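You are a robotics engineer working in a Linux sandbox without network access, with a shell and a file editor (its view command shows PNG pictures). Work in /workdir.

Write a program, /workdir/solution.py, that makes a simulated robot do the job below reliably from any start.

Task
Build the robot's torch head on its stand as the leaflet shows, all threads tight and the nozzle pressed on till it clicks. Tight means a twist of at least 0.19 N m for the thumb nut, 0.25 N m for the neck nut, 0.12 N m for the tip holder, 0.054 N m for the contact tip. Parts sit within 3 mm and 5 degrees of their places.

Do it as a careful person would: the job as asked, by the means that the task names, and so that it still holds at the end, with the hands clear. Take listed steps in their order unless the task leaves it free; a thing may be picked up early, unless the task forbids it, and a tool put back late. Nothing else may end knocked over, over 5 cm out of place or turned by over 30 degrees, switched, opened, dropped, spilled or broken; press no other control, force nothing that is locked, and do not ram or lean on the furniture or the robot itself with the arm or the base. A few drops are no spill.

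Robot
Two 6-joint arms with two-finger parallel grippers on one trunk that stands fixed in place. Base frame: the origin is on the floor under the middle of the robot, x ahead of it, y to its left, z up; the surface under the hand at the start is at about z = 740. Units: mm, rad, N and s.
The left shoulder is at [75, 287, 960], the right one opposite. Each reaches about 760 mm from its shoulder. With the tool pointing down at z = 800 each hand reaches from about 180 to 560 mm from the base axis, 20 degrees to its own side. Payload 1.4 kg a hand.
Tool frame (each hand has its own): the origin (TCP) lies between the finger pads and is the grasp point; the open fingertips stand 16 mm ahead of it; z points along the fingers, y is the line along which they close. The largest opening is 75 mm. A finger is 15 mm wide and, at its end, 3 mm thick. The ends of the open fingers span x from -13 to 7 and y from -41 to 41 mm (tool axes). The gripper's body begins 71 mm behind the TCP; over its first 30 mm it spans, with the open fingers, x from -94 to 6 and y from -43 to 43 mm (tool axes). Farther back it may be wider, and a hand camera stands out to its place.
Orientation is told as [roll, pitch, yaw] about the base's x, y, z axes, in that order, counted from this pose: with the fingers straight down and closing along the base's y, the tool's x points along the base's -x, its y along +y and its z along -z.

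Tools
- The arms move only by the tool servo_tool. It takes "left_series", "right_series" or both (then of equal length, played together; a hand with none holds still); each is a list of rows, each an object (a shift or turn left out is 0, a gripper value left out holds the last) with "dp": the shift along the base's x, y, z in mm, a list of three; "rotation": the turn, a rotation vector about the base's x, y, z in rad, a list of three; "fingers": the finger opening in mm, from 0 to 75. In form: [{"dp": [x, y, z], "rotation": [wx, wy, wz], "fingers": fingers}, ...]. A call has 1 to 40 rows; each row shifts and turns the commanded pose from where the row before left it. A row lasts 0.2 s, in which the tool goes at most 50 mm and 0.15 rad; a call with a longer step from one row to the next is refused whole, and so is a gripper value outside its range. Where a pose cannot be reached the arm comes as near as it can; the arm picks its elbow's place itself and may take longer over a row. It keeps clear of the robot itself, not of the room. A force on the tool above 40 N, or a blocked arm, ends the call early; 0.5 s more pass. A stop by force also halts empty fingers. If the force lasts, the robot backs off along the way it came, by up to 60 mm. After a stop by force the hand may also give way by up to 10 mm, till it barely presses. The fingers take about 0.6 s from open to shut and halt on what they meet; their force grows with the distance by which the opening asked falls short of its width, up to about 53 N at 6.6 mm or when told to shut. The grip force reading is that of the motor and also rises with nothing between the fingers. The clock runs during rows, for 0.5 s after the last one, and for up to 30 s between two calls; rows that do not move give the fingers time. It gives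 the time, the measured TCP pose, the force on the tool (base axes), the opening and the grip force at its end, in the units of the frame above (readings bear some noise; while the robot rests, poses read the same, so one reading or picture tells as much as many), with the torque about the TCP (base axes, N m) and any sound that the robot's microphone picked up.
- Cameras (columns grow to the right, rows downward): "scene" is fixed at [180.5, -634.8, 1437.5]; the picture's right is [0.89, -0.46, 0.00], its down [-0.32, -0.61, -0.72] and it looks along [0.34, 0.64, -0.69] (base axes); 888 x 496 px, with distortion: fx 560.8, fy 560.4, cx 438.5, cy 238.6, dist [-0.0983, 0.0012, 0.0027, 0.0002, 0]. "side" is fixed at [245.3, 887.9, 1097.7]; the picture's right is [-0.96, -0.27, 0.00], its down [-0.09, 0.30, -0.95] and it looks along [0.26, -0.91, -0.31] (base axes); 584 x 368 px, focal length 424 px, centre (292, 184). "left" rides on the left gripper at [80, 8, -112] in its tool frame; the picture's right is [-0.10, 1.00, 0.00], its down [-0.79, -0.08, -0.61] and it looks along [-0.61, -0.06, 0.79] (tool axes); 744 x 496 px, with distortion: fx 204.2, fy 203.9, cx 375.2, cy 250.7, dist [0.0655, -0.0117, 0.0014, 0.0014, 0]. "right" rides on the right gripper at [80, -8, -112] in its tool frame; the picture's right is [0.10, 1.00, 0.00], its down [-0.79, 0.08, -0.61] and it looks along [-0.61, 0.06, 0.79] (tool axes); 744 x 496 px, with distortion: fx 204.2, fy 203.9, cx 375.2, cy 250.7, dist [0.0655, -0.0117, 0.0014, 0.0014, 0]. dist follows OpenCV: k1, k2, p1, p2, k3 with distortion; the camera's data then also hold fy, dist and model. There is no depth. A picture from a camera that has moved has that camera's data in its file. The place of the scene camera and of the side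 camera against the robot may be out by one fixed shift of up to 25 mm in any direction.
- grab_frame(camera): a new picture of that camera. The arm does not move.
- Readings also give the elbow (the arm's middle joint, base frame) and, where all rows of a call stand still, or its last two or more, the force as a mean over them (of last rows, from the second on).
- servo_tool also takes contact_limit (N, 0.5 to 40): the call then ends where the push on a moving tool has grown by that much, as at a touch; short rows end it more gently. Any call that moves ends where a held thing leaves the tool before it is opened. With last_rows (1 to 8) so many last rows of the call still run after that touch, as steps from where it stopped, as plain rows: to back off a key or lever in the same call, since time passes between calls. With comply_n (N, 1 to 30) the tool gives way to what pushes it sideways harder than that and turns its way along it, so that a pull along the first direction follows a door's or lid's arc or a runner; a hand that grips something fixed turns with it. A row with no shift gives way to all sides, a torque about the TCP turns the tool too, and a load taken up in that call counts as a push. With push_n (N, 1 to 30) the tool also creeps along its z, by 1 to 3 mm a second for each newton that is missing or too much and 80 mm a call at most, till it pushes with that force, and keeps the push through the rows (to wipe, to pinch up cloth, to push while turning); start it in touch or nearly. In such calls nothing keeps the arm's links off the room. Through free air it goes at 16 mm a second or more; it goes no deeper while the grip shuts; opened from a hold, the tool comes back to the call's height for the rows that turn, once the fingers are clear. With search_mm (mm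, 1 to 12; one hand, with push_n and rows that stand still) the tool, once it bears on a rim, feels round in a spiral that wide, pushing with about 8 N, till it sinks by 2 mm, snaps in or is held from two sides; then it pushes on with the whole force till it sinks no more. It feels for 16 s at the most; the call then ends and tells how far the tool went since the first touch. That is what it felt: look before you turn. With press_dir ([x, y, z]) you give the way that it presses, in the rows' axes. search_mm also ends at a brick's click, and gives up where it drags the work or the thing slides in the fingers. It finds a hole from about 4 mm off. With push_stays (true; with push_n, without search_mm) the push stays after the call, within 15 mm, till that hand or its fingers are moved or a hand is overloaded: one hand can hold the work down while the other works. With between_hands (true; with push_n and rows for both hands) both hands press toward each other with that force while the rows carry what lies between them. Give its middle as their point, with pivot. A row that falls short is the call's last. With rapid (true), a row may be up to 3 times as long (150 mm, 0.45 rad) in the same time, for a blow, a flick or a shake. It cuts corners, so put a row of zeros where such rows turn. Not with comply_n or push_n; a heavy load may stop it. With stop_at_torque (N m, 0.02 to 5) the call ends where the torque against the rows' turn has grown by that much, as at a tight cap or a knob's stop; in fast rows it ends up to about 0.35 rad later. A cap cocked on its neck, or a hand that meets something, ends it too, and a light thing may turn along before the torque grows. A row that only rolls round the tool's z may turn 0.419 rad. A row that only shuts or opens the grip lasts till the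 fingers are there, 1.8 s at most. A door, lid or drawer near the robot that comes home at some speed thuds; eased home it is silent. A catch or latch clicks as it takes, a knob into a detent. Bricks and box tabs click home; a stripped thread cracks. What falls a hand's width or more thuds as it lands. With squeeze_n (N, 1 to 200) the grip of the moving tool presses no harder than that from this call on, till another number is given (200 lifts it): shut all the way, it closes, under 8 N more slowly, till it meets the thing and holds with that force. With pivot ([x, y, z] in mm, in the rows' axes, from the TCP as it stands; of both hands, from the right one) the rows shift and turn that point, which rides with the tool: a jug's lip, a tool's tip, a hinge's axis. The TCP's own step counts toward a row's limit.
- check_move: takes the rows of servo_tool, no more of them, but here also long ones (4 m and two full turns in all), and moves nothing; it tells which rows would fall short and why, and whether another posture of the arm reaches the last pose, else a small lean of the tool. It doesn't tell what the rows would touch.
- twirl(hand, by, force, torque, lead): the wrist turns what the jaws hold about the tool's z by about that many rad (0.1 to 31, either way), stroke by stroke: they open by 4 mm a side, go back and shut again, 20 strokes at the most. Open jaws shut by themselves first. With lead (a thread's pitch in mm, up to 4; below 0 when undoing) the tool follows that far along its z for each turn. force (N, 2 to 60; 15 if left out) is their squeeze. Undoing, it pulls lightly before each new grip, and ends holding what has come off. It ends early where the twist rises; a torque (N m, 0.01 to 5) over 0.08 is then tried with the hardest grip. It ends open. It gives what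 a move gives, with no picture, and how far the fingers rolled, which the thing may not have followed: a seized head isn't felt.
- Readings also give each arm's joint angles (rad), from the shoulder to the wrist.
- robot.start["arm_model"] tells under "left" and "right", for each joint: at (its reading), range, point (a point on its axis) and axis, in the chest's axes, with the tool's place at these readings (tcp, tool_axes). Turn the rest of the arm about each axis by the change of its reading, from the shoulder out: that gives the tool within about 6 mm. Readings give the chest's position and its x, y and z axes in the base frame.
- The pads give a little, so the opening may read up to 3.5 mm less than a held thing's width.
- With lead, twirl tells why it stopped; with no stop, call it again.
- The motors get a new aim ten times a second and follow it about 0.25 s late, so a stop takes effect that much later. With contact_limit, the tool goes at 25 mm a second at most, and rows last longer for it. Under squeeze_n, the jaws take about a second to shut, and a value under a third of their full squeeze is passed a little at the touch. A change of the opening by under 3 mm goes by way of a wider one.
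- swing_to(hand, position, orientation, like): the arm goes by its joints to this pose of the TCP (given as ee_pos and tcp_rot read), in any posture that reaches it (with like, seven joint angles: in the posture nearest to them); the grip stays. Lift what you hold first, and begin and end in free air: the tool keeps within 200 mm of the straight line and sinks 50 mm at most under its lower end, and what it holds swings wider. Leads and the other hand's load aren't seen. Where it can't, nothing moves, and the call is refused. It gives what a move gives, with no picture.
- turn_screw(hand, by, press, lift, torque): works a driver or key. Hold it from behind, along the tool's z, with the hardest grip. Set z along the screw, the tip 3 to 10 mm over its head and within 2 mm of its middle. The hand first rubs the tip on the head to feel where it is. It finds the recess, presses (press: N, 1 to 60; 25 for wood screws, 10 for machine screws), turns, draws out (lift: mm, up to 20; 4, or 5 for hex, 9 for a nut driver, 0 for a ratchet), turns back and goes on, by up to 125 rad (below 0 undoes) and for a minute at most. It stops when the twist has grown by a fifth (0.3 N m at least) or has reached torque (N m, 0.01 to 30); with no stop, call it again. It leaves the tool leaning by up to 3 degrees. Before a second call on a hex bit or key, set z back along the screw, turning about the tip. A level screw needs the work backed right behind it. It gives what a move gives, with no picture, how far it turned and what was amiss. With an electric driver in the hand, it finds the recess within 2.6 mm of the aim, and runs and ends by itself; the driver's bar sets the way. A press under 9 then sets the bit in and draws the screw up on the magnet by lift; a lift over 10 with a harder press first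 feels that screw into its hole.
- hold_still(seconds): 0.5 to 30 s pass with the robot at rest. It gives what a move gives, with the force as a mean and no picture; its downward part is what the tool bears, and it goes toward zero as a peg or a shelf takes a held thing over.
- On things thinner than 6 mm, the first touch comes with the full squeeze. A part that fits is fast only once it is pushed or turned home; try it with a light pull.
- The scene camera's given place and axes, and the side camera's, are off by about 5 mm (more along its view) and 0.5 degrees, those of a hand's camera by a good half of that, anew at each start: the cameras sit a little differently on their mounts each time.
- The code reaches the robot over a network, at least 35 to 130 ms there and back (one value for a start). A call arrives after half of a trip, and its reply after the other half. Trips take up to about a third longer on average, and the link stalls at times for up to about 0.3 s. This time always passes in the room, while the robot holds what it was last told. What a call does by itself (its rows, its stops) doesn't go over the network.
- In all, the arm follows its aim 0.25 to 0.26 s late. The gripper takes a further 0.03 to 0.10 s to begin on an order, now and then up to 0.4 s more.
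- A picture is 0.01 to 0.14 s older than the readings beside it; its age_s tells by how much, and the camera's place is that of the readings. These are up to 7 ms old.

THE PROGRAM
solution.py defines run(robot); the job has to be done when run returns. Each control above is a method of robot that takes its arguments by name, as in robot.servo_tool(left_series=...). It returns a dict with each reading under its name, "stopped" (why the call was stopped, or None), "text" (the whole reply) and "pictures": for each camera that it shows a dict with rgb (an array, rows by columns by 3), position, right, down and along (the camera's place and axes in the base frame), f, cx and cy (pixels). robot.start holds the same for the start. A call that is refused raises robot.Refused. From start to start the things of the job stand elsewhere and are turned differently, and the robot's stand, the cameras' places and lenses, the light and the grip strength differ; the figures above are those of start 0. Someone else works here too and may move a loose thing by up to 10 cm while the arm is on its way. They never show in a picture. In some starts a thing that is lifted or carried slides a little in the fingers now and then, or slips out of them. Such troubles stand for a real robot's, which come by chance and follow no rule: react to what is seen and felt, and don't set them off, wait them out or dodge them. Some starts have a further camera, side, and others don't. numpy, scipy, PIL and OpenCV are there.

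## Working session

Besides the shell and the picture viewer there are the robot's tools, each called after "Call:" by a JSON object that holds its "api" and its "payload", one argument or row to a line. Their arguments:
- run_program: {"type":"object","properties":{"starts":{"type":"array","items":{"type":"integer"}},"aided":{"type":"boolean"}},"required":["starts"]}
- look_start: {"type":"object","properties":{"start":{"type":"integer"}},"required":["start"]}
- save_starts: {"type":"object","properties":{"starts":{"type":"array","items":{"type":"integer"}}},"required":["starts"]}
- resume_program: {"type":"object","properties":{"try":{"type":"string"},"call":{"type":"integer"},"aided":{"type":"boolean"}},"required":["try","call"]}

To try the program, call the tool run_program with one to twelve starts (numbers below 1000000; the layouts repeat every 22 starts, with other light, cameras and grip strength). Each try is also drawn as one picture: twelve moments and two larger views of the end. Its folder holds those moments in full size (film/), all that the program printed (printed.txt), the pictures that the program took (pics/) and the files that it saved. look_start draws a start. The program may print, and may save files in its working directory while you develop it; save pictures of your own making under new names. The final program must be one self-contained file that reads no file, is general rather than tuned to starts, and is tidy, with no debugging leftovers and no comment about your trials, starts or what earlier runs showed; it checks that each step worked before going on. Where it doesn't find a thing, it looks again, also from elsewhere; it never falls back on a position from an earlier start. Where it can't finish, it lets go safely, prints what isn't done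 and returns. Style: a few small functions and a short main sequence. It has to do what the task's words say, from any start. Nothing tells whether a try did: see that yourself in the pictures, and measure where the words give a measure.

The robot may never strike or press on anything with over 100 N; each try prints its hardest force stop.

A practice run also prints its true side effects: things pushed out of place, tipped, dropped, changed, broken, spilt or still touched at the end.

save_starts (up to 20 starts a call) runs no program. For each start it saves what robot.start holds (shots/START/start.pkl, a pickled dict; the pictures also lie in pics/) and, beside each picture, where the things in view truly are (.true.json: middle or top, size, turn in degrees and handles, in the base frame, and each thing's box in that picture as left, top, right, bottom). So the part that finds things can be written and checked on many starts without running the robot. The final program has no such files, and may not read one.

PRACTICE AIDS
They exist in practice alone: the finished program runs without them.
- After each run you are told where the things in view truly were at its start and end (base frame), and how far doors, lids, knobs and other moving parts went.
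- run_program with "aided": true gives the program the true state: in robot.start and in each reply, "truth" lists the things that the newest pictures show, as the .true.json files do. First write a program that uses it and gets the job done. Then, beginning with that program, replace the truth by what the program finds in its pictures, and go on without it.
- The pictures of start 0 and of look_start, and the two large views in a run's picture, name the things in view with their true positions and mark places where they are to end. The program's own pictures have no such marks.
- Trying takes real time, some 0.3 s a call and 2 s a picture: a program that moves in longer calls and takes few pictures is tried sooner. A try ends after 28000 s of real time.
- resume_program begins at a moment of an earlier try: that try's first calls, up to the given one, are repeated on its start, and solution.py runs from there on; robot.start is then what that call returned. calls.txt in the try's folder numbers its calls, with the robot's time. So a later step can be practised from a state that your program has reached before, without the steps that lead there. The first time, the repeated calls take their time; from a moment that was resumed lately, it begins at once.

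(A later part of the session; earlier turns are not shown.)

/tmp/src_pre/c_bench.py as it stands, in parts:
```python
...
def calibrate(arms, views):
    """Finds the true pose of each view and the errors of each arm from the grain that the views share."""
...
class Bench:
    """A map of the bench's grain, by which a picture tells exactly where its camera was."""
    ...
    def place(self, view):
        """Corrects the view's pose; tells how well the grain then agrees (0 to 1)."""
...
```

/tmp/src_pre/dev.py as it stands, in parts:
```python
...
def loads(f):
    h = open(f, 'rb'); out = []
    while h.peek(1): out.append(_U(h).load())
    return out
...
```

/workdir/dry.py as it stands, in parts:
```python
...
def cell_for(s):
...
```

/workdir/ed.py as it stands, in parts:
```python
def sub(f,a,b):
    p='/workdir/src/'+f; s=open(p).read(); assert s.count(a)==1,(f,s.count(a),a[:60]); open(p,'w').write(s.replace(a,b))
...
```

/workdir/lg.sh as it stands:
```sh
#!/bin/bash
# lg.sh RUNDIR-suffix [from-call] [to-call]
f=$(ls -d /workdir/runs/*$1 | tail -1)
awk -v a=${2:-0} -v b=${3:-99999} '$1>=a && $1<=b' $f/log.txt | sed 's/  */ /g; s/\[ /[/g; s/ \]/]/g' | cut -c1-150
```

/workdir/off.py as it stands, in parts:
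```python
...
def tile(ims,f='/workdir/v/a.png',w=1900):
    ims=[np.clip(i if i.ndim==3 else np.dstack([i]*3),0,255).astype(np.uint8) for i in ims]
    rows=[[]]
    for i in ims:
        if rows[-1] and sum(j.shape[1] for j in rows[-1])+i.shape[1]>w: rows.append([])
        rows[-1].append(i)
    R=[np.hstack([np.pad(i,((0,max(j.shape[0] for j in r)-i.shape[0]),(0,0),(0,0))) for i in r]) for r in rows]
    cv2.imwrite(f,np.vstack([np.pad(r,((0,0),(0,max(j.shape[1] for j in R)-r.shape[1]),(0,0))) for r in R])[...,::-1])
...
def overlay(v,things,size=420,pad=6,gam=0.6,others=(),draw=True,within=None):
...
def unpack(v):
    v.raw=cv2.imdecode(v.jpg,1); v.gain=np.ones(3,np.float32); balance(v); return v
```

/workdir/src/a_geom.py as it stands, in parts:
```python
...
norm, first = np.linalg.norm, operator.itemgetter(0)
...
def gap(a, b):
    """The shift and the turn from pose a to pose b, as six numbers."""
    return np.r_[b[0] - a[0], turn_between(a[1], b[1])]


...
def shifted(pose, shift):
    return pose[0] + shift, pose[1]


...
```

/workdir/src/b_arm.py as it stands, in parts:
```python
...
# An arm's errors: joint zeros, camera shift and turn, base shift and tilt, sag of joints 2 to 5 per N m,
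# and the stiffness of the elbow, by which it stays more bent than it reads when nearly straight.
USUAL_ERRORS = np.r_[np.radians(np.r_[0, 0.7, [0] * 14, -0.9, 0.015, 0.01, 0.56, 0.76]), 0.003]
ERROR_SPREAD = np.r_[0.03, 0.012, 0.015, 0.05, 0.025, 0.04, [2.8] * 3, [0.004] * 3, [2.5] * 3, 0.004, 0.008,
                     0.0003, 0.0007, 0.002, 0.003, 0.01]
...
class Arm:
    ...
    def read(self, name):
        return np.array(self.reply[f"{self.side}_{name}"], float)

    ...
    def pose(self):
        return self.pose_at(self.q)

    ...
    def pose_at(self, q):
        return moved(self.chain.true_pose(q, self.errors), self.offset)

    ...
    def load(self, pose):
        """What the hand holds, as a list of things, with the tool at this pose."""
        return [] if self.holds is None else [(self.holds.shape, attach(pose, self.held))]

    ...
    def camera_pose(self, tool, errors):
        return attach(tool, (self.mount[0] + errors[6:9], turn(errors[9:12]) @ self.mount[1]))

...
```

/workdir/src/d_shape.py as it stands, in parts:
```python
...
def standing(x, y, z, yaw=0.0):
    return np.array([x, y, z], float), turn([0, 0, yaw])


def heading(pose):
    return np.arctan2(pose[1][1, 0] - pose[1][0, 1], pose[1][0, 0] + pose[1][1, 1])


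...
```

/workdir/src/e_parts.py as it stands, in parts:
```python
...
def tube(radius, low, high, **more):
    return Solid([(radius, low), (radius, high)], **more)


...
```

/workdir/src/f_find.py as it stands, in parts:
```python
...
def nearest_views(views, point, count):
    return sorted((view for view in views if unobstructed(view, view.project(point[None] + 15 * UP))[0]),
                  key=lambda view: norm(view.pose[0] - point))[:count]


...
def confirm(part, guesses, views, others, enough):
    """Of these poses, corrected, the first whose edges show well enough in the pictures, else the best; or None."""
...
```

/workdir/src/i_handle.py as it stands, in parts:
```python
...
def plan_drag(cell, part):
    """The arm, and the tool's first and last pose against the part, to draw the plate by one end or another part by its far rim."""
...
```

```bash
cd /workdir; cat ed.py off.py dry.py t61.py; ls runs | tail -30; df -h /workdir | tail -1
```

```text
def sub(f,a,b):
    p='/workdir/src/'+f; s=open(p).read(); assert s.count(a)==1,(f,s.count(a),a[:60]); open(p,'w').write(s.replace(a,b))
def fn(f,name,new,indent=''):
    """replace a whole def"""
    import re
    p='/workdir/src/'+f; s=open(p).read(); m=re.search(r'^%sdef %s\(.*?(?=^\n*%s(?:def|class|@|#)|^\n+[A-Za-z#@]|\Z)'%(indent,name,indent),s,re.S|re.M); assert m,name
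    open(p,'w').write(s[:m.start()]+new.strip('\n')+'\n'*bool(new)+s[m.end():])
import glob
for f in sorted(glob.glob('/workdir/src/[a-y]_*.py'))+['/workdir/src/dev.py']: exec(compile(open(f).read(),f,'exec'))
class Fake:
    def __init__(s,log): s.start=log[0][2]
    def grab_frame(s,camera): return s.cur
def views_of(run,arms=None):
    log=pickle.load(open(f'/workdir/runs/{run}/log.pkl','rb')); fk=Fake(log)
    if arms is None: arms=[Arm(fk,s) for s in('left','right')]
    for a in arms: a.robot=fk
    V=[]
    for n,k,r in log[1:]:
        if n=='grab_frame':
            if k['camera'] in('left','right'): fk.cur=r; V.append(arms[k['camera']=='right'].look())
        elif 'left_ee_pos' in r:
            for a in arms: a.note(r)
    return arms,V
def tile(ims,f='/workdir/v/a.png',w=1900):
    ims=[np.clip(i if i.ndim==3 else np.dstack([i]*3),0,255).astype(np.uint8) for i in ims]
    rows=[[]]
    for i in ims:
        if rows[-1] and sum(j.shape[1] for j in rows[-1])+i.shape[1]>w: rows.append([])
        rows[-1].append(i)
    R=[np.hstack([np.pad(i,((0,max(j.shape[0] for j in r)-i.shape[0]),(0,0),(0,0))) for i in r]) for r in rows]
    cv2.imwrite(f,np.vstack([np.pad(r,((0,0),(0,max(j.shape[1] for j in R)-r.shape[1]),(0,0))) for r in R])[...,::-1])
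def grid(v,o,e1,e2,r1,r2,S=8,gam=0.6,step=5):
    u,w=np.meshgrid(np.arange(r1[0],r1[1],1/S),np.arange(r2[1],r2[0],-1/S))
    m=v.project(np.array(o,float)+u[...,None]*np.array(e1)+w[...,None]*np.array(e2)).astype(np.float32)
    im=cv2.remap((255*(v.rgb/255).clip(0,1)**gam).astype(np.uint8),m[...,0],m[...,1],cv2.INTER_LANCZOS4)
    for a in range(int(np.ceil(r1[0]/step))*step,int(r1[1]),step):
        for b in range(int(np.ceil(r2[0]/step))*step,int(r2[1]),step):
            big=a%(2*step)==0 and b%(2*step)==0
            cv2.circle(im,(int((a-r1[0])*S),int((r2[1]-b)*S)),1,(0,255,255) if big else (255,0,255),-1)
            if a==int(np.ceil(r1[0]/step))*step and b%(2*step)==0: cv2.putText(im,str(b),(0,int((r2[1]-b)*S)),0,0.4,(255,255,255),1)
            if b==int(np.ceil(r2[0]/step))*step and a%(2*step)==0: cv2.putText(im,str(a),(int((a-r1[0])*S)-8,im.shape[0]-3),0,0.35,(255,255,255),1)
    return im
def side(v,xy,r1,r2,**k):
    d=np.r_[xy,0]-v.pose[0]; e=np.array([d[1],-d[0],0])/np.hypot(d[0],d[1]); return grid(v,np.r_[xy,0],e,UP,r1,r2,**k)
def top(v,o,r,**k): return grid(v,o,[0,-1.,0],[1.,0,0],(-r[0],r[0]),(-r[1],r[1]),**k)
import json
def truth(s):
    T={}
    for c in('scene','left','right','side'):
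        f=f'/workdir/shots/{s%22}/pics/000_{c}.true.json'
        if os.path.exists(f):
            for t in json.load(open(f))['things']: T[(t['name'],tuple(t['centre']))]=t
    return list(T.values())
def overlay(v,things,size=420,pad=6,gam=0.6,others=(),draw=True,within=None):
    px=v.project(visible_edges(things,v,others,within)[0])
    if len(px)==0: return np.zeros((size,size,3))
    c=(px.max(0)+px.min(0))/2; r=(px.max(0)-px.min(0)).max()/2+pad; S=size/(2*r)
    M=np.array([[S,0,-S*(c[0]-r)],[0,S,-S*(c[1]-r)]])
    im=cv2.warpAffine((255*(v.rgb/255).clip(0,1)**gam).astype(np.uint8),M,(size,size),flags=cv2.INTER_CUBIC)
    if draw:
        for p in px@M[:,:2].T+M[:,2]: cv2.circle(im,(int(p[0]*16),int(p[1]*16)),14,(0,255,255),-1,cv2.LINE_AA,4)
    return im[::-1,::-1]
def good_views(V,p,n=3):
    o=[]
    for v in V:
        u=v.project(p[None]+[0,0,15.])[0]
        if 30<u[0]<714 and 20<u[1]<(205 if 190<u[0]<555 else 470): o.append((norm(v.pose[0]-p),v))
    return [v for d,v in sorted(o,key=lambda t:t[0])[:n]]
View.hands=[]; View.slopes=None

SHAPES={p.name:p.shape for p in kit()}
def unpack(v):
    v.raw=cv2.imdecode(v.jpg,1); v.gain=np.ones(3,np.float32); balance(v); return v
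"""kinematic dry run of the planner: dry.py layouts..."""
exec(open('off.py').read())
INFO=[]; CUR=['']
def say(*a):
    if os.environ.get('V'): print('   ',*[round(float(x),2) if isinstance(x,(float,np.floating)) else x for x in a])
    if a[0]=='watcher' and a[1] is None: INFO.append('nowatch')
    if a[0]=='plan' and a[1]>8: INFO.append(f'{CUR[0][-6:]}:{a[1]:.0f}')
    if a[0]=='screw' and a[4]<1.5: INFO.append(f'sweep{a[4]:.1f}')
def note(*a,**k): pass
def state(*a): pass
def extra(r): return []
ROWS=[0]
def send(s,aims,wait=0,fingers=None,**k):
    if len(aims): s.q=aims[-1]
    ROWS[0]+=len(aims)+wait
    if fingers is not None: s.reply=dict(s.reply); s.reply[s.side+'_opening']=fingers if fingers else s.W
Arm.W=0; Arm.send=send; STICKING*=0; Arm.settle=lambda s,g,**k:s.go(g); Arm.nudge=lambda *a:'x'
def spot(cell,arm,part,*a,**k): arm.W=part.width-1
def find_roll(*a): pass
Cell.gauge=lambda *a,**k:0.6; Cell.see=lambda *a:None
def lower(cell,arm,watcher,goal,*a,**k): arm.go(attach(goal,inverse(arm.held)))
def measure(cell,arm,part,l): part.pose=cell.seat(part); arm.W=part.width-1; return 0
def stroke(*a): return True
def sink(arm,axis,floor,*a): arm.go(lifted(arm.pose,floor+(2 if floor<740 else 0)-arm.foot[2]))
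def survey(C): raise Trouble("dragged")
LEAF={0:(714,-71,0),1:(643,102,.16),2:(710,10,.07),3:(688,6,.17),4:(678,-11,.07),5:(703,27,.05),6:(704,-35,0),7:(696,106,-.1),8:(709,2,.03),9:(690,157,-.07),10:(671,22,.02),11:(716,31,.28),14:(680,0,-.05),16:(715,-130,-.03),19:(680,40,-.07)}
def cell_for(s):
    C=load('/workdir/runs/043_start46/st_0.pkl')['cell']; C.leaflet,C.stand,C.rack,*C.parts=C.all=kit(); C.dice=np.random.default_rng(0); C.daring=0
    for a in C.arms: a.clicks=1
    for t in truth(s):
        if t['name'] in SHAPES and t['name']!='leaflet':
            part=[p for p in C.parts if p.name==t['name'] and p.pose is None][0]
            part.pose=standing(*t['centre'][:2],t['foot_top_z'][0],np.radians(t['yaw']))
    n=C.parts[5].pose[0]
    for k,d in((C.stand,[-80,155]),(C.rack,[0,-60])): k.pose=standing(*(n[:2]+d),740,-np.pi/2)
    if C.parts[7].pose is None: C.parts[7].pose=standing(*C.rack.pose[0][:2],744)
    x,y,a=LEAF.get(s,(690,n[1]+120,0)); C.leaflet.pose=standing(x,y,740,a); C.stand.done=True
    return C
if __name__=='__main__':
  for s in map(int,sys.argv[1:]):
    C=cell_for(s); t=time.time(); ROWS[0]=0; INFO.clear()
    for part in C.parts:
        CUR[0]=part.name
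        try: fit_part(C,part)
        except Trouble as e:
            INFO.append(f'{part.name}: {e}'); part.pose=C.seat(part); part.done=True
            for a in C.arms: a.holds=a.held=None; a.q=a.reach((np.array([230.0,530*a.sign,990]),tool_axes(0.9*a.sign,0.1)))
    print(s,round(time.time()-t),ROWS[0],*[k for k,_ in itertools.groupby(INFO)],sep=' | ',flush=True)
exec(open('off.py').read())
def say(*a): pass
for run in sys.argv[1:]:
  C=load(sorted(glob.glob(f'runs/{run}/st_*.pkl'))[0])['cell']; S=loads(f'runs/{run}/shots.pkl')
  n=next(i for i,s in enumerate(S) if s[0]!='survey'); T=[s[1] for s in S[n:] if s[0] in('spot','measure') and s[1].q[2]<0.8][:8]+[s[1] for s in S[n:] if s[0] in('spot','measure') and s[1].q[2]>=0.8][:60:4]
  V=[s[1] for s in S[:n]]; del S
  for v in V+T: unpack(v); balance(v); v.arm=C.arms[v.side!='left']
  for sd,mean in((1e-7,0),(0.01,0.003)):
    ERROR_SPREAD[21]=sd; USUAL_ERRORS[21]=mean
    for a in C.arms: a.errors=USUAL_ERRORS.copy(); a.offset=np.zeros(6)
    for v in V: v.pose=v.arm.camera_pose(v.arm.pose_at(v.q),v.arm.errors)
    B=Bench(calibrate(C.arms,V)); res=lambda v:gap(v.arm.camera_pose(v.arm.pose_at(v.q),v.arm.errors),v.pose)
    fitres=np.sqrt(np.mean([res(v)[:3]**2 for v in V])); out=[]
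    for v in T:
        v.pose=v.arm.camera_pose(v.arm.pose_at(v.q),v.arm.errors); ag=B.place(v)
        out.append((np.degrees(v.q[2]),norm(res(v)[:3]) if ag>0.3 else 99))
    out=np.array(sorted(out)); print(run,'B',[round(a.errors[21],4) for a in C.arms],'e2',[round(np.degrees(a.errors[2]),1) for a in C.arms],'fit',round(fitres,2),' '.join(f'{a:.0f}:{b:.1f}' for a,b in out[out[:,0]<46]),'| rest',np.median(out[out[:,0]>=46,1]).round(2),flush=True)
049_start31
049_start75
049_start9
050_start104
050_start20
050_start31
050_start9
051_start120
051_start121
051_start122
051_start123
051_start124
051_start125
051_start126
051_start127
051_start128
051_start129
051_start130
051_start131
052_start104
053_start0
053_start1
053_start104
053_start126
053_start16
053_start2
053_start3
053_start38
053_start5
053_start9
/dev/vda        252G   14G   68G  17% /
```

```bash
cd /workdir; for s in 16 38; do echo == $s; ./lg.sh 053_start$s | cut -c1-170 | head -60; done
```

```text
== 16
 40 91 #0 survey 0 [0. 0. 0.] [0. 0. 0.] [(0.0,), (0.0,)]
 40 97 confirm stand None None None 0.48
 40 97 confirm rack None None None 0.48
 40 97 confirm insulating plate None None None 0.48
 40 97 confirm torch body None None None 0.48
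 40 97 confirm thumb nut None None None 0.48
 40 97 confirm thumb nut None None None 0.48
 40 97 confirm rubber boot None None None 0.48
 40 97 confirm torch neck None None None 0.48
 40 97 confirm neck nut None None None 0.48
 40 97 confirm wire liner None None None 0.48
 40 97 confirm insulator sleeve None None None 0.48
 40 97 confirm tip holder None None None 0.48
 40 97 confirm gas diffuser None None None 0.48
 40 97 confirm contact tip None None None 0.48
 40 97 confirm gas nozzle None None None 0.48
 40 104 confirm stand [503.55 -68.88 740.] 1.53 0.0 0.71
 40 111 confirm rack [575.49 -287.4 740.] 1.53 0.0 0.68
 40 116 confirm insulating plate [452.33 210.79 740.] 1.58 0.0 0.78
 40 125 confirm torch body [636.7 42.83 740.] 2.43 0.0 0.72
 40 127 confirm rubber boot [541.48 415.77 740.] 0.0 0.0 0.73
 40 129 confirm neck nut [409.48 27.05 740.] 0.0 0.0 0.83
 40 131 confirm insulator sleeve [404.94 -170.48 740.] 0.0 0.0 0.72
 40 133 confirm gas nozzle [328.99 -89. 740.] 0.0 0.0 0.69
 40 135 confirm torch neck [577.68 -227.08 764.] 1.53 0.0 0.62
 40 137 confirm thumb nut [776.99 186.53 740.] 0.0 0.0 0.7
 40 139 confirm thumb nut [652.69 328.62 740.] 0.0 0.0 0.68
 40 141 confirm gas diffuser [584.21 -85.37 740.] 0.0 0.0 0.76
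 40 144 confirm tip holder [414.12 -250.15 740.] 0.0 0.0 0.7
 40 145 confirm contact tip [573.33 -342.43 775.06] 1.53 0.0 0.62
 40 145 confirm wire liner [575.43 -287.18 744.] 1.53 0.0 0.66
 40 145 state 0 calls 40 cpu 28 MB 240
 40 145 PART thumb nut [776.99 186.53 740.] 726.01
 40 146 plan inf
 40 148 nearer inf None
 40 149 drag left 55.11 1.15 20.8
 46 165 #18 spot 0.72 [0.56 -0.3 0.] [0. 0. 0.] [(0.8,)]
 49 167 #19 spot 0.66 [-0.05 0.42 0.] [0. 0. 0.] [(0.7,)]
 52 170 pressing [17.58 3.58 -4.72] [-4.6 0.4 4.3]
 53 174 dragged [-45.32 2.27 -10.49] [5.4 -0.2 -2.3]
 92 237 #20 survey 0 [0. 0. 0.] [0. 0. 0.] [(0.95,), (0.93,)]
 92 242 confirm rack [575.41 -287.43 740.] 1.53 0.0 0.67
 92 242 confirm insulating plate [452.39 210.61 740.] 1.58 0.0 0.78
 92 243 confirm torch body [636.6 42.9 740.] 2.43 0.0 0.72
 92 244 confirm thumb nut [652.68 328.55 740.] 0.0 0.0 0.68
 92 244 confirm rubber boot [541.38 415.63 740.] 0.0 0.0 0.71
 92 245 confirm torch neck [577.64 -227.04 764.] 1.53 0.0 0.61
 92 245 confirm neck nut [409.71 27.51 740.] 0.0 0.0 0.81
 92 246 confirm wire liner [575.37 -287.25 744.] 1.53 0.0 0.65
 92 247 confirm insulator sleeve [404.81 -170.41 740.] 0.0 0.0 0.72
 92 247 confirm tip holder [414.1 -250.02 740.] 0.0 0.0 0.69
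 92 248 confirm gas diffuser [584.13 -85.3 740.] 0.0 0.0 0.76
 92 248 confirm contact tip [573.26 -342.42 774.97] 1.53 0.0 0.6
 92 249 confirm gas nozzle [328.87 -88.98 740.] 0.0 0.0 0.69
 92 280 confirm thumb nut [762.57 191.09 746.61] -1.57 1.08 0.65
 92 280 plan inf
 92 303 nearer 4.81 [290. 180. 740.]
 92 303 take thumb nut left 0.0 0.92 -0.16
 98 321 #37 spot 0.7 [11.66 -1.07 0.] [0. -0. -3.1] [(0.16,)]
 98 321 TROUBLE the left arm does not reach [753. 191. 767.]
== 38
 40 109 #0 survey 0 [0. 0. 0.] [0. 0. 0.] [(0.0,), (0.0,)]
 40 118 confirm stand None None None 0.48
 40 118 confirm rack None None None 0.48
 40 118 confirm insulating plate None None None 0.48
 40 118 confirm torch body None None None 0.48
 40 118 confirm thumb nut None None None 0.48
 40 118 confirm thumb nut None None None 0.48
 40 118 confirm rubber boot None None None 0.48
 40 118 confirm torch neck None None None 0.48
 40 118 confirm neck nut None None None 0.48
 40 118 confirm wire liner None None None 0.48
 40 118 confirm insulator sleeve None None None 0.48
 40 118 confirm tip holder None None None 0.48
 40 118 confirm gas diffuser None None None 0.48
 40 118 confirm contact tip None None None 0.48
 40 118 confirm gas nozzle None None None 0.48
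 40 128 confirm stand [503.38 -67.95 740.] 1.53 0.0 0.71
 40 135 confirm rack [575.79 -286.91 740.] 1.53 0.0 0.68
 40 139 confirm insulating plate [451.8 211.77 740.] 1.58 0.0 0.76
 40 147 confirm torch body [636.46 43.89 740.] 2.43 0.0 0.72
 40 148 confirm rubber boot [540.87 416.9 740.] 0.0 0.0 0.71
 40 149 confirm neck nut [409.39 28.41 740.] 0.0 0.0 0.8
 40 150 confirm insulator sleeve [404.81 -169.78 740.] 0.0 0.0 0.72
 40 152 confirm gas nozzle [328.7 -88.32 740.] 0.0 0.0 0.7
 40 154 confirm torch neck [578.11 -226.33 764.] 1.53 0.0 0.63
 40 155 confirm thumb nut [777.48 187.06 740.] 0.0 0.0 0.69
 40 156 confirm thumb nut [652.26 329.73 740.] 0.0 0.0 0.66
 40 158 confirm gas diffuser [584.11 -84.44 740.] 0.0 0.0 0.76
 40 160 confirm tip holder [414.06 -249.66 740.] 0.0 0.0 0.7
 40 160 confirm contact tip [573.6 -342.02 775.15] 1.53 0.0 0.63
 40 161 confirm wire liner [575.78 -286.65 744.] 1.53 0.0 0.65
 40 161 state 0 calls 40 cpu 27 MB 242
 40 161 PART thumb nut [777.48 187.06 740.] 726.3
 40 161 plan inf
 40 162 nearer inf None
 40 163 drag left 55.13 1.15 20.8
 46 180 #18 spot 0.69 [-0.17 0.43 0.] [0. 0. 0.] [(0.8,)]
 49 182 #19 spot 0.67 [-0.16 0.51 0.] [0. 0. 0.] [(0.71,)]
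 52 185 pressing [18.34 2.18 -2.5] [-5.2 1.3 5.6]
 53 188 dragged [-36.75 0.13 2.54] [6.9 -0.7 -0.2]
 92 249 #20 survey 0 [0. 0. 0.] [0. 0. 0.] [(0.95,), (0.92,)]
 92 254 confirm rack [575.63 -286.94 740.] 1.53 0.0 0.68
 92 255 confirm insulating plate [451.88 211.71 740.] 1.58 0.0 0.77
 92 255 confirm torch body [636.4 43.97 740.] 2.43 0.0 0.72
 92 255 confirm thumb nut [652.18 329.8 740.] 0.0 0.0 0.67
 92 256 confirm rubber boot [540.75 416.81 740.] 0.0 0.0 0.71
 92 256 confirm torch neck [577.88 -226.36 764.] 1.53 0.0 0.62
 92 256 confirm neck nut [409.43 28.41 740.] 0.0 0.0 0.79
 92 257 confirm wire liner [575.65 -286.66 744.] 1.53 0.0 0.65
 92 257 confirm insulator sleeve [404.73 -169.71 740.] 0.0 0.0 0.72
 92 258 confirm tip holder [414.03 -249.56 740.] 0.0 0.0 0.69
 92 258 confirm gas diffuser [583.99 -84.42 740.] 0.0 0.0 0.76
 92 258 confirm contact tip [573.56 -342.1 775.] 1.53 0.0 0.64
 92 259 confirm gas nozzle [328.6 -88.32 740.] 0.0 0.0 0.7
 92 279 confirm thumb nut [755.93 192.45 740.] 0.0 0.0 0.69
 92 279 plan 4.31
 92 279 take thumb nut left -0.15 0.92 0.92
 98 295 #37 spot 0.65 [8.56 -2.13 0.] [0. 0. 0.] [(0.14,)]
 98 295 TROUBLE the left arm does not reach [755. 192. 768.]
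 140 354 #38 survey 0 [0. 0. 0.] [0. 0. 0.] [(0.95,), (0.92,)]
```

```bash
cd /workdir; python3 - <<'E'
exec(open('ed.py').read())
sub('b_arm.py','/ q[2] * 0.7','/ q[2]')
E
cat > t62.py <<'E'
"""recalibrate offline with B, refind far nut, plan"""
exec(open('off.py').read())
def say(*a):
    if a[0] in('drag','plan'): print('  ',*a)
for run in sys.argv[1:]:
  C=load(sorted(glob.glob(f'runs/{run}/st_*.pkl'))[0])['cell']; S=loads(f'runs/{run}/shots.pkl'); C.daring=0
  n=next(i for i,s in enumerate(S) if s[0]!='survey'); T=[s[1] for s in S[n:] if s[0] in('spot','measure') and s[1].q[2]<0.8][:8]
  V=[s[1] for s in S[:min(n,20)]]; del S
  for v in V+T: unpack(v); v.arm=C.arms[v.side!='left']
  far=lambda p: min(norm(p.pose[0][:2]-a.chain.base[:2]) for a in C.arms)
  part=max(C.parts[2:4],key=far)
  for sd,mean in((1e-7,0),(0.01,0.003)):
    ERROR_SPREAD[21]=sd; USUAL_ERRORS[21]=mean
    for a in C.arms: a.errors=USUAL_ERRORS.copy(); a.offset=np.zeros(6)
    for v in V: v.pose=v.arm.camera_pose(v.arm.pose_at(v.q),v.arm.errors)
    W=calibrate(C.arms,V); B=Bench(W); res=lambda v:gap(v.arm.camera_pose(v.arm.pose_at(v.q),v.arm.errors),v.pose)
    out=[]
    for v in T:
        v.pose=v.arm.camera_pose(v.arm.pose_at(v.q),v.arm.errors); ag=B.place(v)
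        out.append(f'{np.degrees(v.q[2]):.0f}:{res(v)[:3].round(1) if ag>0.3 else None}')
    part.pose=confirm(part,[part.pose]+[shifted(part.pose,[d,0,0]) for d in(-6,6)],W,[],0.6)
    print(run,'B',[float(round(a.errors[21],4)) for a in C.arms],[a.errors[12:15].round(1) for a in C.arms],part.pose[0],*out,'minq2',np.degrees(sorted(v.q[2] for v in V)[:4]).round(),flush=True)
    try: plan_drag(C,part)
    except Trouble as e: print('  ',e)
E
python3 t62.py 053_start9 050_start31 053_start38 053_start104 2>&1 | cut -c1-330
```

```text
053_start9 B [-0.0, 0.0] [array([-0.2, -0.8, -0.7]), array([ 0.2,  0.8, -0.2])] [746.82 561.02 740.  ] 45:[ 2.  -0.4 -0.6] 19:[ 0.2 -1.8 -1.3] 16:[-0.1  0.3 -0. ] 15:[-1.1  0.7 -0.6] 16:[-1.7  0.7 -0.2] minq2 [26. 26. 30. 30.]
   drag left 56.75543752970338 1.15 20.8
053_start9 B [0.0013, 0.0093] [array([-0.2, -1.2, -1.4]), array([0.2, 1.2, 0.3])] [745.96 558.91 740.  ] 45:[ 1.4 -0.6 -0.4] 19:[-0.  -1.8 -1.2] 16:[0.1 0.5 0.3] 15:[-0.8  0.9 -0.3] 16:[-1.5  0.9  0. ] minq2 [26. 26. 30. 30.]
   drag left 57.70596281703828 1.21 20.8
050_start31 B [-0.0, 0.0] [array([-0.2, -1.2,  0.7]), array([ 0.2,  1.2, -1.3])] [746.65 559.66 740.  ] 45:[ 1.2 -0.6 -0.8] 20:[ 0.7 -2.2 -0.4] 31:[0.2 1.1 0.3] 31:[0.2 1.1 0.3] 31:[ 0.9  1.1 -0.1] minq2 [26. 27. 30. 31.]
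   drag left 56.683252394522434 1.15 20.8
050_start31 B [0.0051, 0.0137] [array([-0.2, -2.5, -0.3]), array([ 0.2,  2.5, -0.4])] [744.72 556.2  740.  ] 45:[ 0.9 -0.7 -0.7] 20:[ 1.9 -1.8 -0.7] 31:[0.3 1.  0.4] 31:[0.3 1.  0.3] 31:[0.8 0.9 0. ] minq2 [26. 27. 30. 31.]
   drag left 62.46552214824282 1.18 16.8
053_start38 B [0.0, -0.0] [array([-0.7, -1.5, -1. ]), array([0.7, 1.5, 3.2])] [777.47 186.53 740.  ] 26:[-8.4 -1.6  1.3] 19:None 19:None 21:[-7.4  0.5  0.8] minq2 [25. 26. 29. 30.]
   drag left 55.13914004741583 1.15 20.8
053_start38 B [0.0174, 0.0035] [array([-0.7, -2.6,  0.7]), array([0.7, 2.6, 1.4])] [772.89 187.22 740.  ] 26:[-4.4 -1.3  0.2] 19:[-5.3  2.   0.2] 19:[-5.   1.8 -0.4] 21:[-4.8  0.2 -0.1] minq2 [25. 26. 29. 30.]
   drag left 56.542109661485696 1.21 20.8
053_start104 B [0.0, -0.0] [array([-0.7, -1.9, -0.9]), array([0.7, 1.9, 2.8])] [776.61 186.17 740.  ] 27:[-6.6 -1.2  2.1] 43:[-1.5 -0.5  0.7] 43:[-1.5 -0.1  1.3] 44:[-1.3  0.1  1.5] minq2 [25. 27. 30. 30.]
   drag left 55.09033297023135 1.15 20.8
053_start104 B [0.0154, 0.0007] [array([-0.7, -2.7,  1.3]), array([0.7, 2.7, 1.1])] [773.41 187.05 740.  ] 27:[-3.4 -1.6  0.9] 43:[-0.6 -0.7  0.1] 43:[-0.5 -0.2  0.5] 44:[-0.4 -0.1  0.7] minq2 [25. 27. 30. 30.]
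   drag left 55.72011126603188 1.18 20.8
```

```bash
cd /workdir; python3 - <<'E'
exec(open('ed.py').read())
sub('b_arm.py','''# and the stiffness of the elbow, by which it stays more bent than it reads when nearly straight.''','''# and how much more the elbow stays bent than it reads when the arm is nearly straight.''')
sub('b_arm.py','''        if q is not None and self.flex(q) > 0.25 * margin and np.all(np.abs(q - self.chain.range.mean(0)) < np.ptp(self.chain.range, axis=0) / 2 - spare):
''','''        low, high = self.chain.range[0] + spare, self.chain.range[1] - spare
        if q is not None and self.flex(q) > 0.25 * margin and np.all((low < q) & (q < high)):
''')
E
(B=0.003 python3 dry.py 0 1 2 3 4 5 6 7 8 9 10 > o1.txt 2>&1 &  B=0.003 python3 dry.py 11 12 13 14 15 16 17 18 19 20 21 > o2.txt 2>&1; wait); cat o1.txt o2.txt | cut -c1-220
```

```text
0 | 25 | 5022
1 | 23 | 4519
2 | 30 | 4769
3 | 35 | 4975
4 | 30 | 4613
5 | 27 | 4744
6 | 26 | 4923
7 | 26 | 4547
8 | 31 | 4929
9 | 28 | 4277 | mb nut:inf | thumb nut: dragged
10 | 26 | 4883
11 | 25 | 4888
12 | 26 | 5080
13 | 32 | 4896
14 | 35 | 4856 |  plate:inf | insulating plate: dragged
15 | 29 | 4283
16 | 24 | 3864 | mb nut:inf | thumb nut: dragged
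17 | 25 | 4329 |  plate:inf | insulating plate: dragged
18 | 22 | 4684
19 | 31 | 4932
20 | 29 | 3717 |  plate:inf | insulating plate: dragged | mb nut:inf | thumb nut: the thumb nut is out of reach
21 | 25 | 4738
```

```bash
cd /workdir; for s in 0 3 5; do echo == $s; ./lg.sh 053_start$s | grep -n -A12 "DROPPING" | cut -c1-150 | grep -v "confirm \(rack\|thumb\|rubber\|neck nut\|insul\|gas\|tip\|contact\|wire\)" | head -20;  ./lg.sh 053_start$s | grep "confirm torch neck\|TROUBLE\|plan\|nearer" | cut -c1-150| tail -14; done
```

```text
== 0
145: 180 360 DROPPING torch neck [547.38 -119.14 950.89]
146- 181 360 !! ['heard: thud']
147- 181 360 TROUBLE test drop
148- 227 439 #53 survey 0 [0. 0. 0.] [0. 0. 0.] [(0.96,), (0.94,)]
 380 855 nearer inf None
 380 855 TROUBLE the torch neck is out of reach
 427 952 confirm torch neck [597.94 -90.75 753.64] 0.51 1.65 0.62
 427 952 plan inf
 427 952 nearer inf None
 427 953 TROUBLE the torch neck is out of reach
 474 1042 confirm torch neck [598.1 -90.63 753.64] 0.51 1.65 0.63
 474 1042 plan inf
 474 1043 nearer inf None
 474 1043 TROUBLE the torch neck is out of reach
 521 1136 confirm torch neck [597.77 -90.96 753.64] 0.51 1.65 0.63
 521 1136 plan inf
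 521 1137 nearer inf None
 521 1138 TROUBLE the torch neck is out of reach
== 3
124: 156 319 DROPPING torch neck [558.07 -156.64 881.09]
125- 157 319 !! ['heard: thud']
126- 157 319 TROUBLE test drop
127- 206 391 #45 survey 0 [0. 0. 0.] [0. 0. 0.] [(0.84,), (0.91,)]
 40 146 plan 2.32
 96 227 plan 1.46
 142 297 plan 1.15
 157 319 TROUBLE test drop
 206 467 confirm torch neck None None None 0.48
 206 468 TROUBLE the torch neck is not to be seen
 255 587 confirm torch neck None None None 0.48
 255 587 TROUBLE the torch neck is not to be seen
 304 707 confirm torch neck None None None 0.48
 304 707 TROUBLE the torch neck is not to be seen
 353 812 confirm torch neck None None None 0.48
 353 812 TROUBLE the torch neck is not to be seen
 402 911 confirm torch neck None None None 0.48
 402 911 TROUBLE the torch neck is not to be seen
== 5
122: 153 334 DROPPING torch neck [564.49 -77.42 941.54]
123- 154 335 !! ['heard: thud']
124- 154 335 TROUBLE test drop
125- 200 411 #45 survey 0 [0. 0. 0.] [0. 0. 0.] [(0.92,), (0.91,)]
 154 335 TROUBLE test drop
 200 470 confirm torch neck [590.28 -2.51 753.64] 2.88 1.65 0.51
 200 470 plan inf
 200 475 nearer inf None
 252 627 confirm torch neck None None None 0.48
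 252 627 TROUBLE the torch neck is not to be seen
 299 731 confirm torch neck None None None 0.48
 299 731 TROUBLE the torch neck is not to be seen
 346 827 confirm torch neck None None None 0.48
 346 827 TROUBLE the torch neck is not to be seen
 393 925 confirm torch neck None None None 0.48
 393 925 TROUBLE the torch neck is not to be seen
 440 1020 confirm torch neck None None None 0.48
 440 1020 TROUBLE the torch neck is not to be seen
```

```bash
cd /workdir; B=0 python3 dry.py 20 | cut -c1-200; ./lg.sh 051_start130 | grep "take\|plan\|nearer\|drag\|confirm thumb" | cut -c1-150 | head -20; python3 - <<'E'
exec(open('dry.py').read().split("if __name__")[0])
C=cell_for(20)
for p in C.all: print(p.name,p.pose[0].round(),round(heading(p.pose),2))
K=load('runs/051_start130/st_1.pkl')['cell']; print(K.leaflet.pose[0],heading(K.leaflet.pose),[p.pose[0] for p in K.parts[2:4]])
E
```

```text
20 | 21 | 3744 |  plate:inf | insulating plate: dragged | mb nut:inf | thumb nut: the thumb nut is out of reach
 44 148 confirm thumb nut None None None 0.48
 44 148 confirm thumb nut None None None 0.48
 44 179 confirm thumb nut [712.92 330.39 740.] 0.0 0.0 0.68
 44 181 confirm thumb nut [469.82 588.86 740.] 0.0 0.0 0.66
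 44 184 plan inf
 44 195 nearer inf None
 44 196 drag left 43.72 0.45 7
 55 235 dragged [-50.66 48.02 -2.1] [4.8 -1.1 1.2]
 96 336 confirm thumb nut [712.95 330.47 740.] 0.0 0.0 0.68
 96 337 confirm thumb nut [469.83 588.89 740.] 0.0 0.0 0.66
 96 357 plan 3.35
 96 357 take insulating plate left -1.18 0.55 0.55
 190 501 plan 1.45
 190 501 take torch body left -0.69 0.55 0.55
 237 580 plan 2.23
 237 580 take thumb nut left 0.05 0.75 0.75
 410 887 plan 1.87
 410 887 take thumb nut left 0.61 0.45 0.45
 562 1187 plan 1.55
 562 1187 take rubber boot left 0.42 0.55 0.55
leaflet [690. 115. 740.] 0.0
stand [490. 150. 740.] -1.57
rack [570. -65. 740.] -1.57
insulating plate [618. 204. 740.] -1.59
torch body [445. 325. 740.] -2.39
thumb nut [713. 337. 740.] -2.37
thumb nut [467. 593. 740.] -0.51
rubber boot [532. 514. 740.] 0.45
torch neck [570.  -5. 764.] -1.57
neck nut [ 451. -141.  740.] -2.32
wire liner [570. -65. 744.] -1.57
insulator sleeve [558.  91. 740.] 0.42
tip holder [396. 144. 740.] -0.12
gas diffuser [419. -16. 740.] -2.74
contact tip [ 570. -120.  775.] -1.57
gas nozzle [383. -75. 740.] -0.68
[672.5  35.  740. ] -0.04684062302112579 [array([712.95, 330.47, 740.  ]), array([469.83, 588.89, 740.  ])]
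```

```bash
cd /workdir; sed -i 's/19:(680,40,-.07)}/19:(680,40,-.07),20:(672,35,-.05)}/' dry.py; cat t59.py t50.py; ls runs/053_start0 runs/053_start3
```

```text
exec(open('off.py').read())
def say(*a): pass
C=load('runs/051_start126/st_3.pkl')['cell']; S=loads('runs/051_start126/shots.pkl')
V=[s[1] for s in S[147:166]]
for v in V: unpack(v); balance(v)
part=C.parts[2]; rest=[r for r in part.rests()]; print([np.arccos(r[1][2,2]).round(2) for r in rest],[r[0] for r in rest]); print(C.parts[4].pose[0],part.pose[0])
near=nearest_views(V,part.pose[0],5); ims=[]
for v in near:
    print(edge_scores([part.thing],[v],np.zeros((1,6)),others=C.things(part)),len(visible_edges([part.thing],v,others=C.things(part))[0]),len(visible_edges([part.thing],v)[0]))
    ims.append(overlay(v,[part.thing],370,pad=25))
tile(ims)
"""offline finder test: t50.py run state_index survey_first_shot"""
exec(open('off.py').read())
def say(*a): print('  ',*[round(float(x),2) if isinstance(x,(float,np.floating)) else x for x in a]) if a[1]==WANT else None
run,st=sys.argv[1],sys.argv[2]
S=loads(f'runs/{run}/shots.pkl'); C=load(f'runs/{run}/st_{st}.pkl')['cell']
for old,new in zip(C.all,kit()): new.pose=old.pose; new.done=old.done; old.__dict__.update(new.__dict__)
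WANT=C.next_part.name
ims=[]
for i0 in map(int,sys.argv[3:]):
    V=[unpack(s[1]) for s in itertools.takewhile(lambda s:s[0]=='survey',S[i0:])]
    t=time.time(); part=C.next_part; print('survey',i0,len(V),'before',part.pose and part.pose[0])
    find_all(C,V); print(' ->',part.pose and (part.pose[0],np.degrees(np.arccos(part.pose[1][2,2]))),'missing',[p.name for p in C.all if p.pose is None],round(time.time()-t))
    if part.pose:
        ims+=[overlay(v,[part.thing],300,pad=10) for v in nearest_views(V,part.pose[0],3)]
        t=time.time(); p=plan_to_seat(C,part); print(' plan',p[0],p[1] and p[1].side,round(time.time()-t,1))
tile(ims,w=1800)
runs/053_start0:
calls.txt
film
film.png
log.txt
pics
printed.txt
shots.pkl
solution.py
st_0.pkl
st_1.pkl
st_2.pkl
st_6.pkl

runs/053_start3:
calls.txt
film
film.png
log.txt
pics
printed.txt
shots.pkl
solution.py
st_0.pkl
st_1.pkl
st_2.pkl
st_6.pkl
```

```bash
cd /workdir; cat > t63.py <<'E'
"""show survey crops round a point: t63.py run shot x y z [run shot x y z ...]"""
exec(open('off.py').read())
a=sys.argv[1:]; ims=[]
for run,i0,*p in zip(*[iter(a)]*5):
    S=loads(f'runs/{run}/shots.pkl'); p=np.array(p,float)
    V=[unpack(s[1]) for s in itertools.takewhile(lambda s:s[0]=='survey',S[int(i0):])]
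    for v in nearest_views(V,p,4):
        v.hands=[]; ims.append(overlay(v,[([tube(75,0,40)],standing(*p))],380,draw=False))
tile(ims,w=1600)
E
python3 t63.py 053_start0 53 600 -110 740 053_start3 45 570 -170 760 053_start5 45 555 20 740
```

```text
(no output)
```

View /workdir/v/a.png

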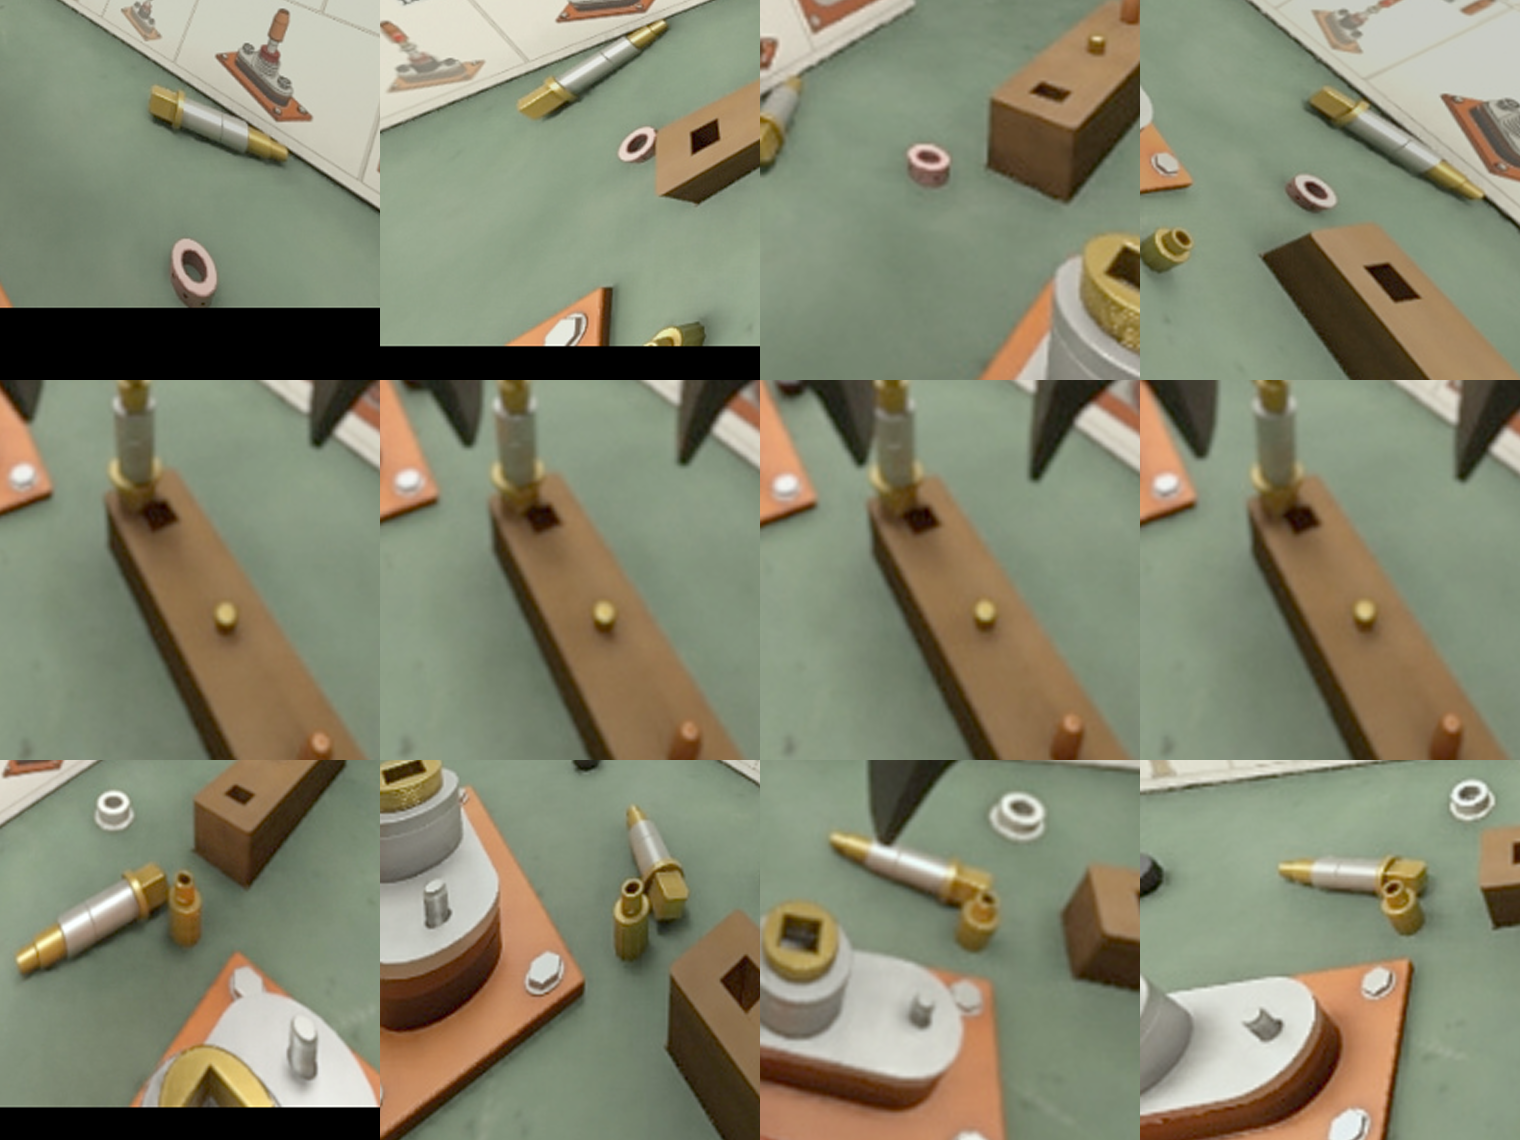

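```bash
cd /workdir; for f in runs/04[4-9]*/log.txt runs/05[0-3]*/log.txt; do grep -H -B3 "left the fingers" $f | cut -c1-190 | sed 's/runs.//; s/.log.txt//' ; done | head -80
```

```text
044_start67-  532  1054 opening 15.6 54.6
044_start67-  533  1055 #138 spot 0.51 [-1.61 -0.89  0.  ] [ 0.  0. -0.] [(0.65,)]
044_start67-  534  1057 !! stopped in row 11 (left hand): the force on the tool passed its limit at 42 N (the reading 
044_start67:  534  1057 TROUBLE the torch neck has left the fingers
044_start73-   56   190 opening 45.7 51.0
044_start73-   57   191 #22 spot 0.67 [0.16 0.41 0.  ] [0.  0.  0.1] [(0.83,)]
044_start73-   59   195 !! stopped in row 16 (left hand): the held thing left the tool; the commanded pose is now the ['heard: thud']
044_start73:   59   195 TROUBLE the insulating plate has left the fingers
--
044_start73-  644  1307 !! stopped in row 5 (left hand): the force on the tool passed its limit at 40 N (the readings 
044_start73-  644  1307 TROUBLE the left arm did not get through: stopped in row 5 (left hand): the force on the tool passed its limit at 40 N (the readings are from after the s
044_start73-  645  1310 !! stopped in row 12 (left hand): the force on the tool passed its limit at 40 N (the reading 
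044_start73:  645  1310 TROUBLE the torch neck has left the fingers
046_start101-  109   318 opening 39.5 55.8
046_start101-  110   320 #33 spot 0.69 [0.08 0.11 0.  ] [ 0.  0. -0.] [(0.68,)]
046_start101-  111   321 !! stopped in row 11 (left hand): the held thing left the tool; the commanded pose is now the 
046_start101:  111   321 TROUBLE the torch body has left the fingers
--
046_start101- 1318  2507 opening 22.1 56.2
046_start101- 1319  2508 #362 spot 0.54 [ 0.6  -0.01  0.  ] [0. 0. 0.] [(0.52,)]
046_start101- 1321  2513 !! stopped in row 20 (left hand): the held thing left the tool; the commanded pose is now the ['heard: thud']
046_start101: 1321  2513 TROUBLE the insulator sleeve has left the fingers
046_start108-  109   350 opening 45.9 56.9
046_start108-  110   352 #44 spot 0.71 [2.5  0.28 0.  ] [0.  0.  0.1] [(0.56,)]
046_start108-  112   355 !! stopped in row 8 (left hand): the held thing left the tool; the commanded pose is now the  
046_start108:  112   355 TROUBLE the insulating plate has left the fingers
051_start126-  426  1136 opening 22.2 54.1
051_start126-  427  1137 #146 spot 0.51 [-0.01 -1.13  0.  ] [0. 0. 0.] [(0.67,)]
051_start126-  429  1141 !! stopped in row 15 (left hand): the held thing left the tool; the commanded pose is now the ['heard: thud']
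051_start126:  429  1141 TROUBLE the thumb nut has left the fingers
```

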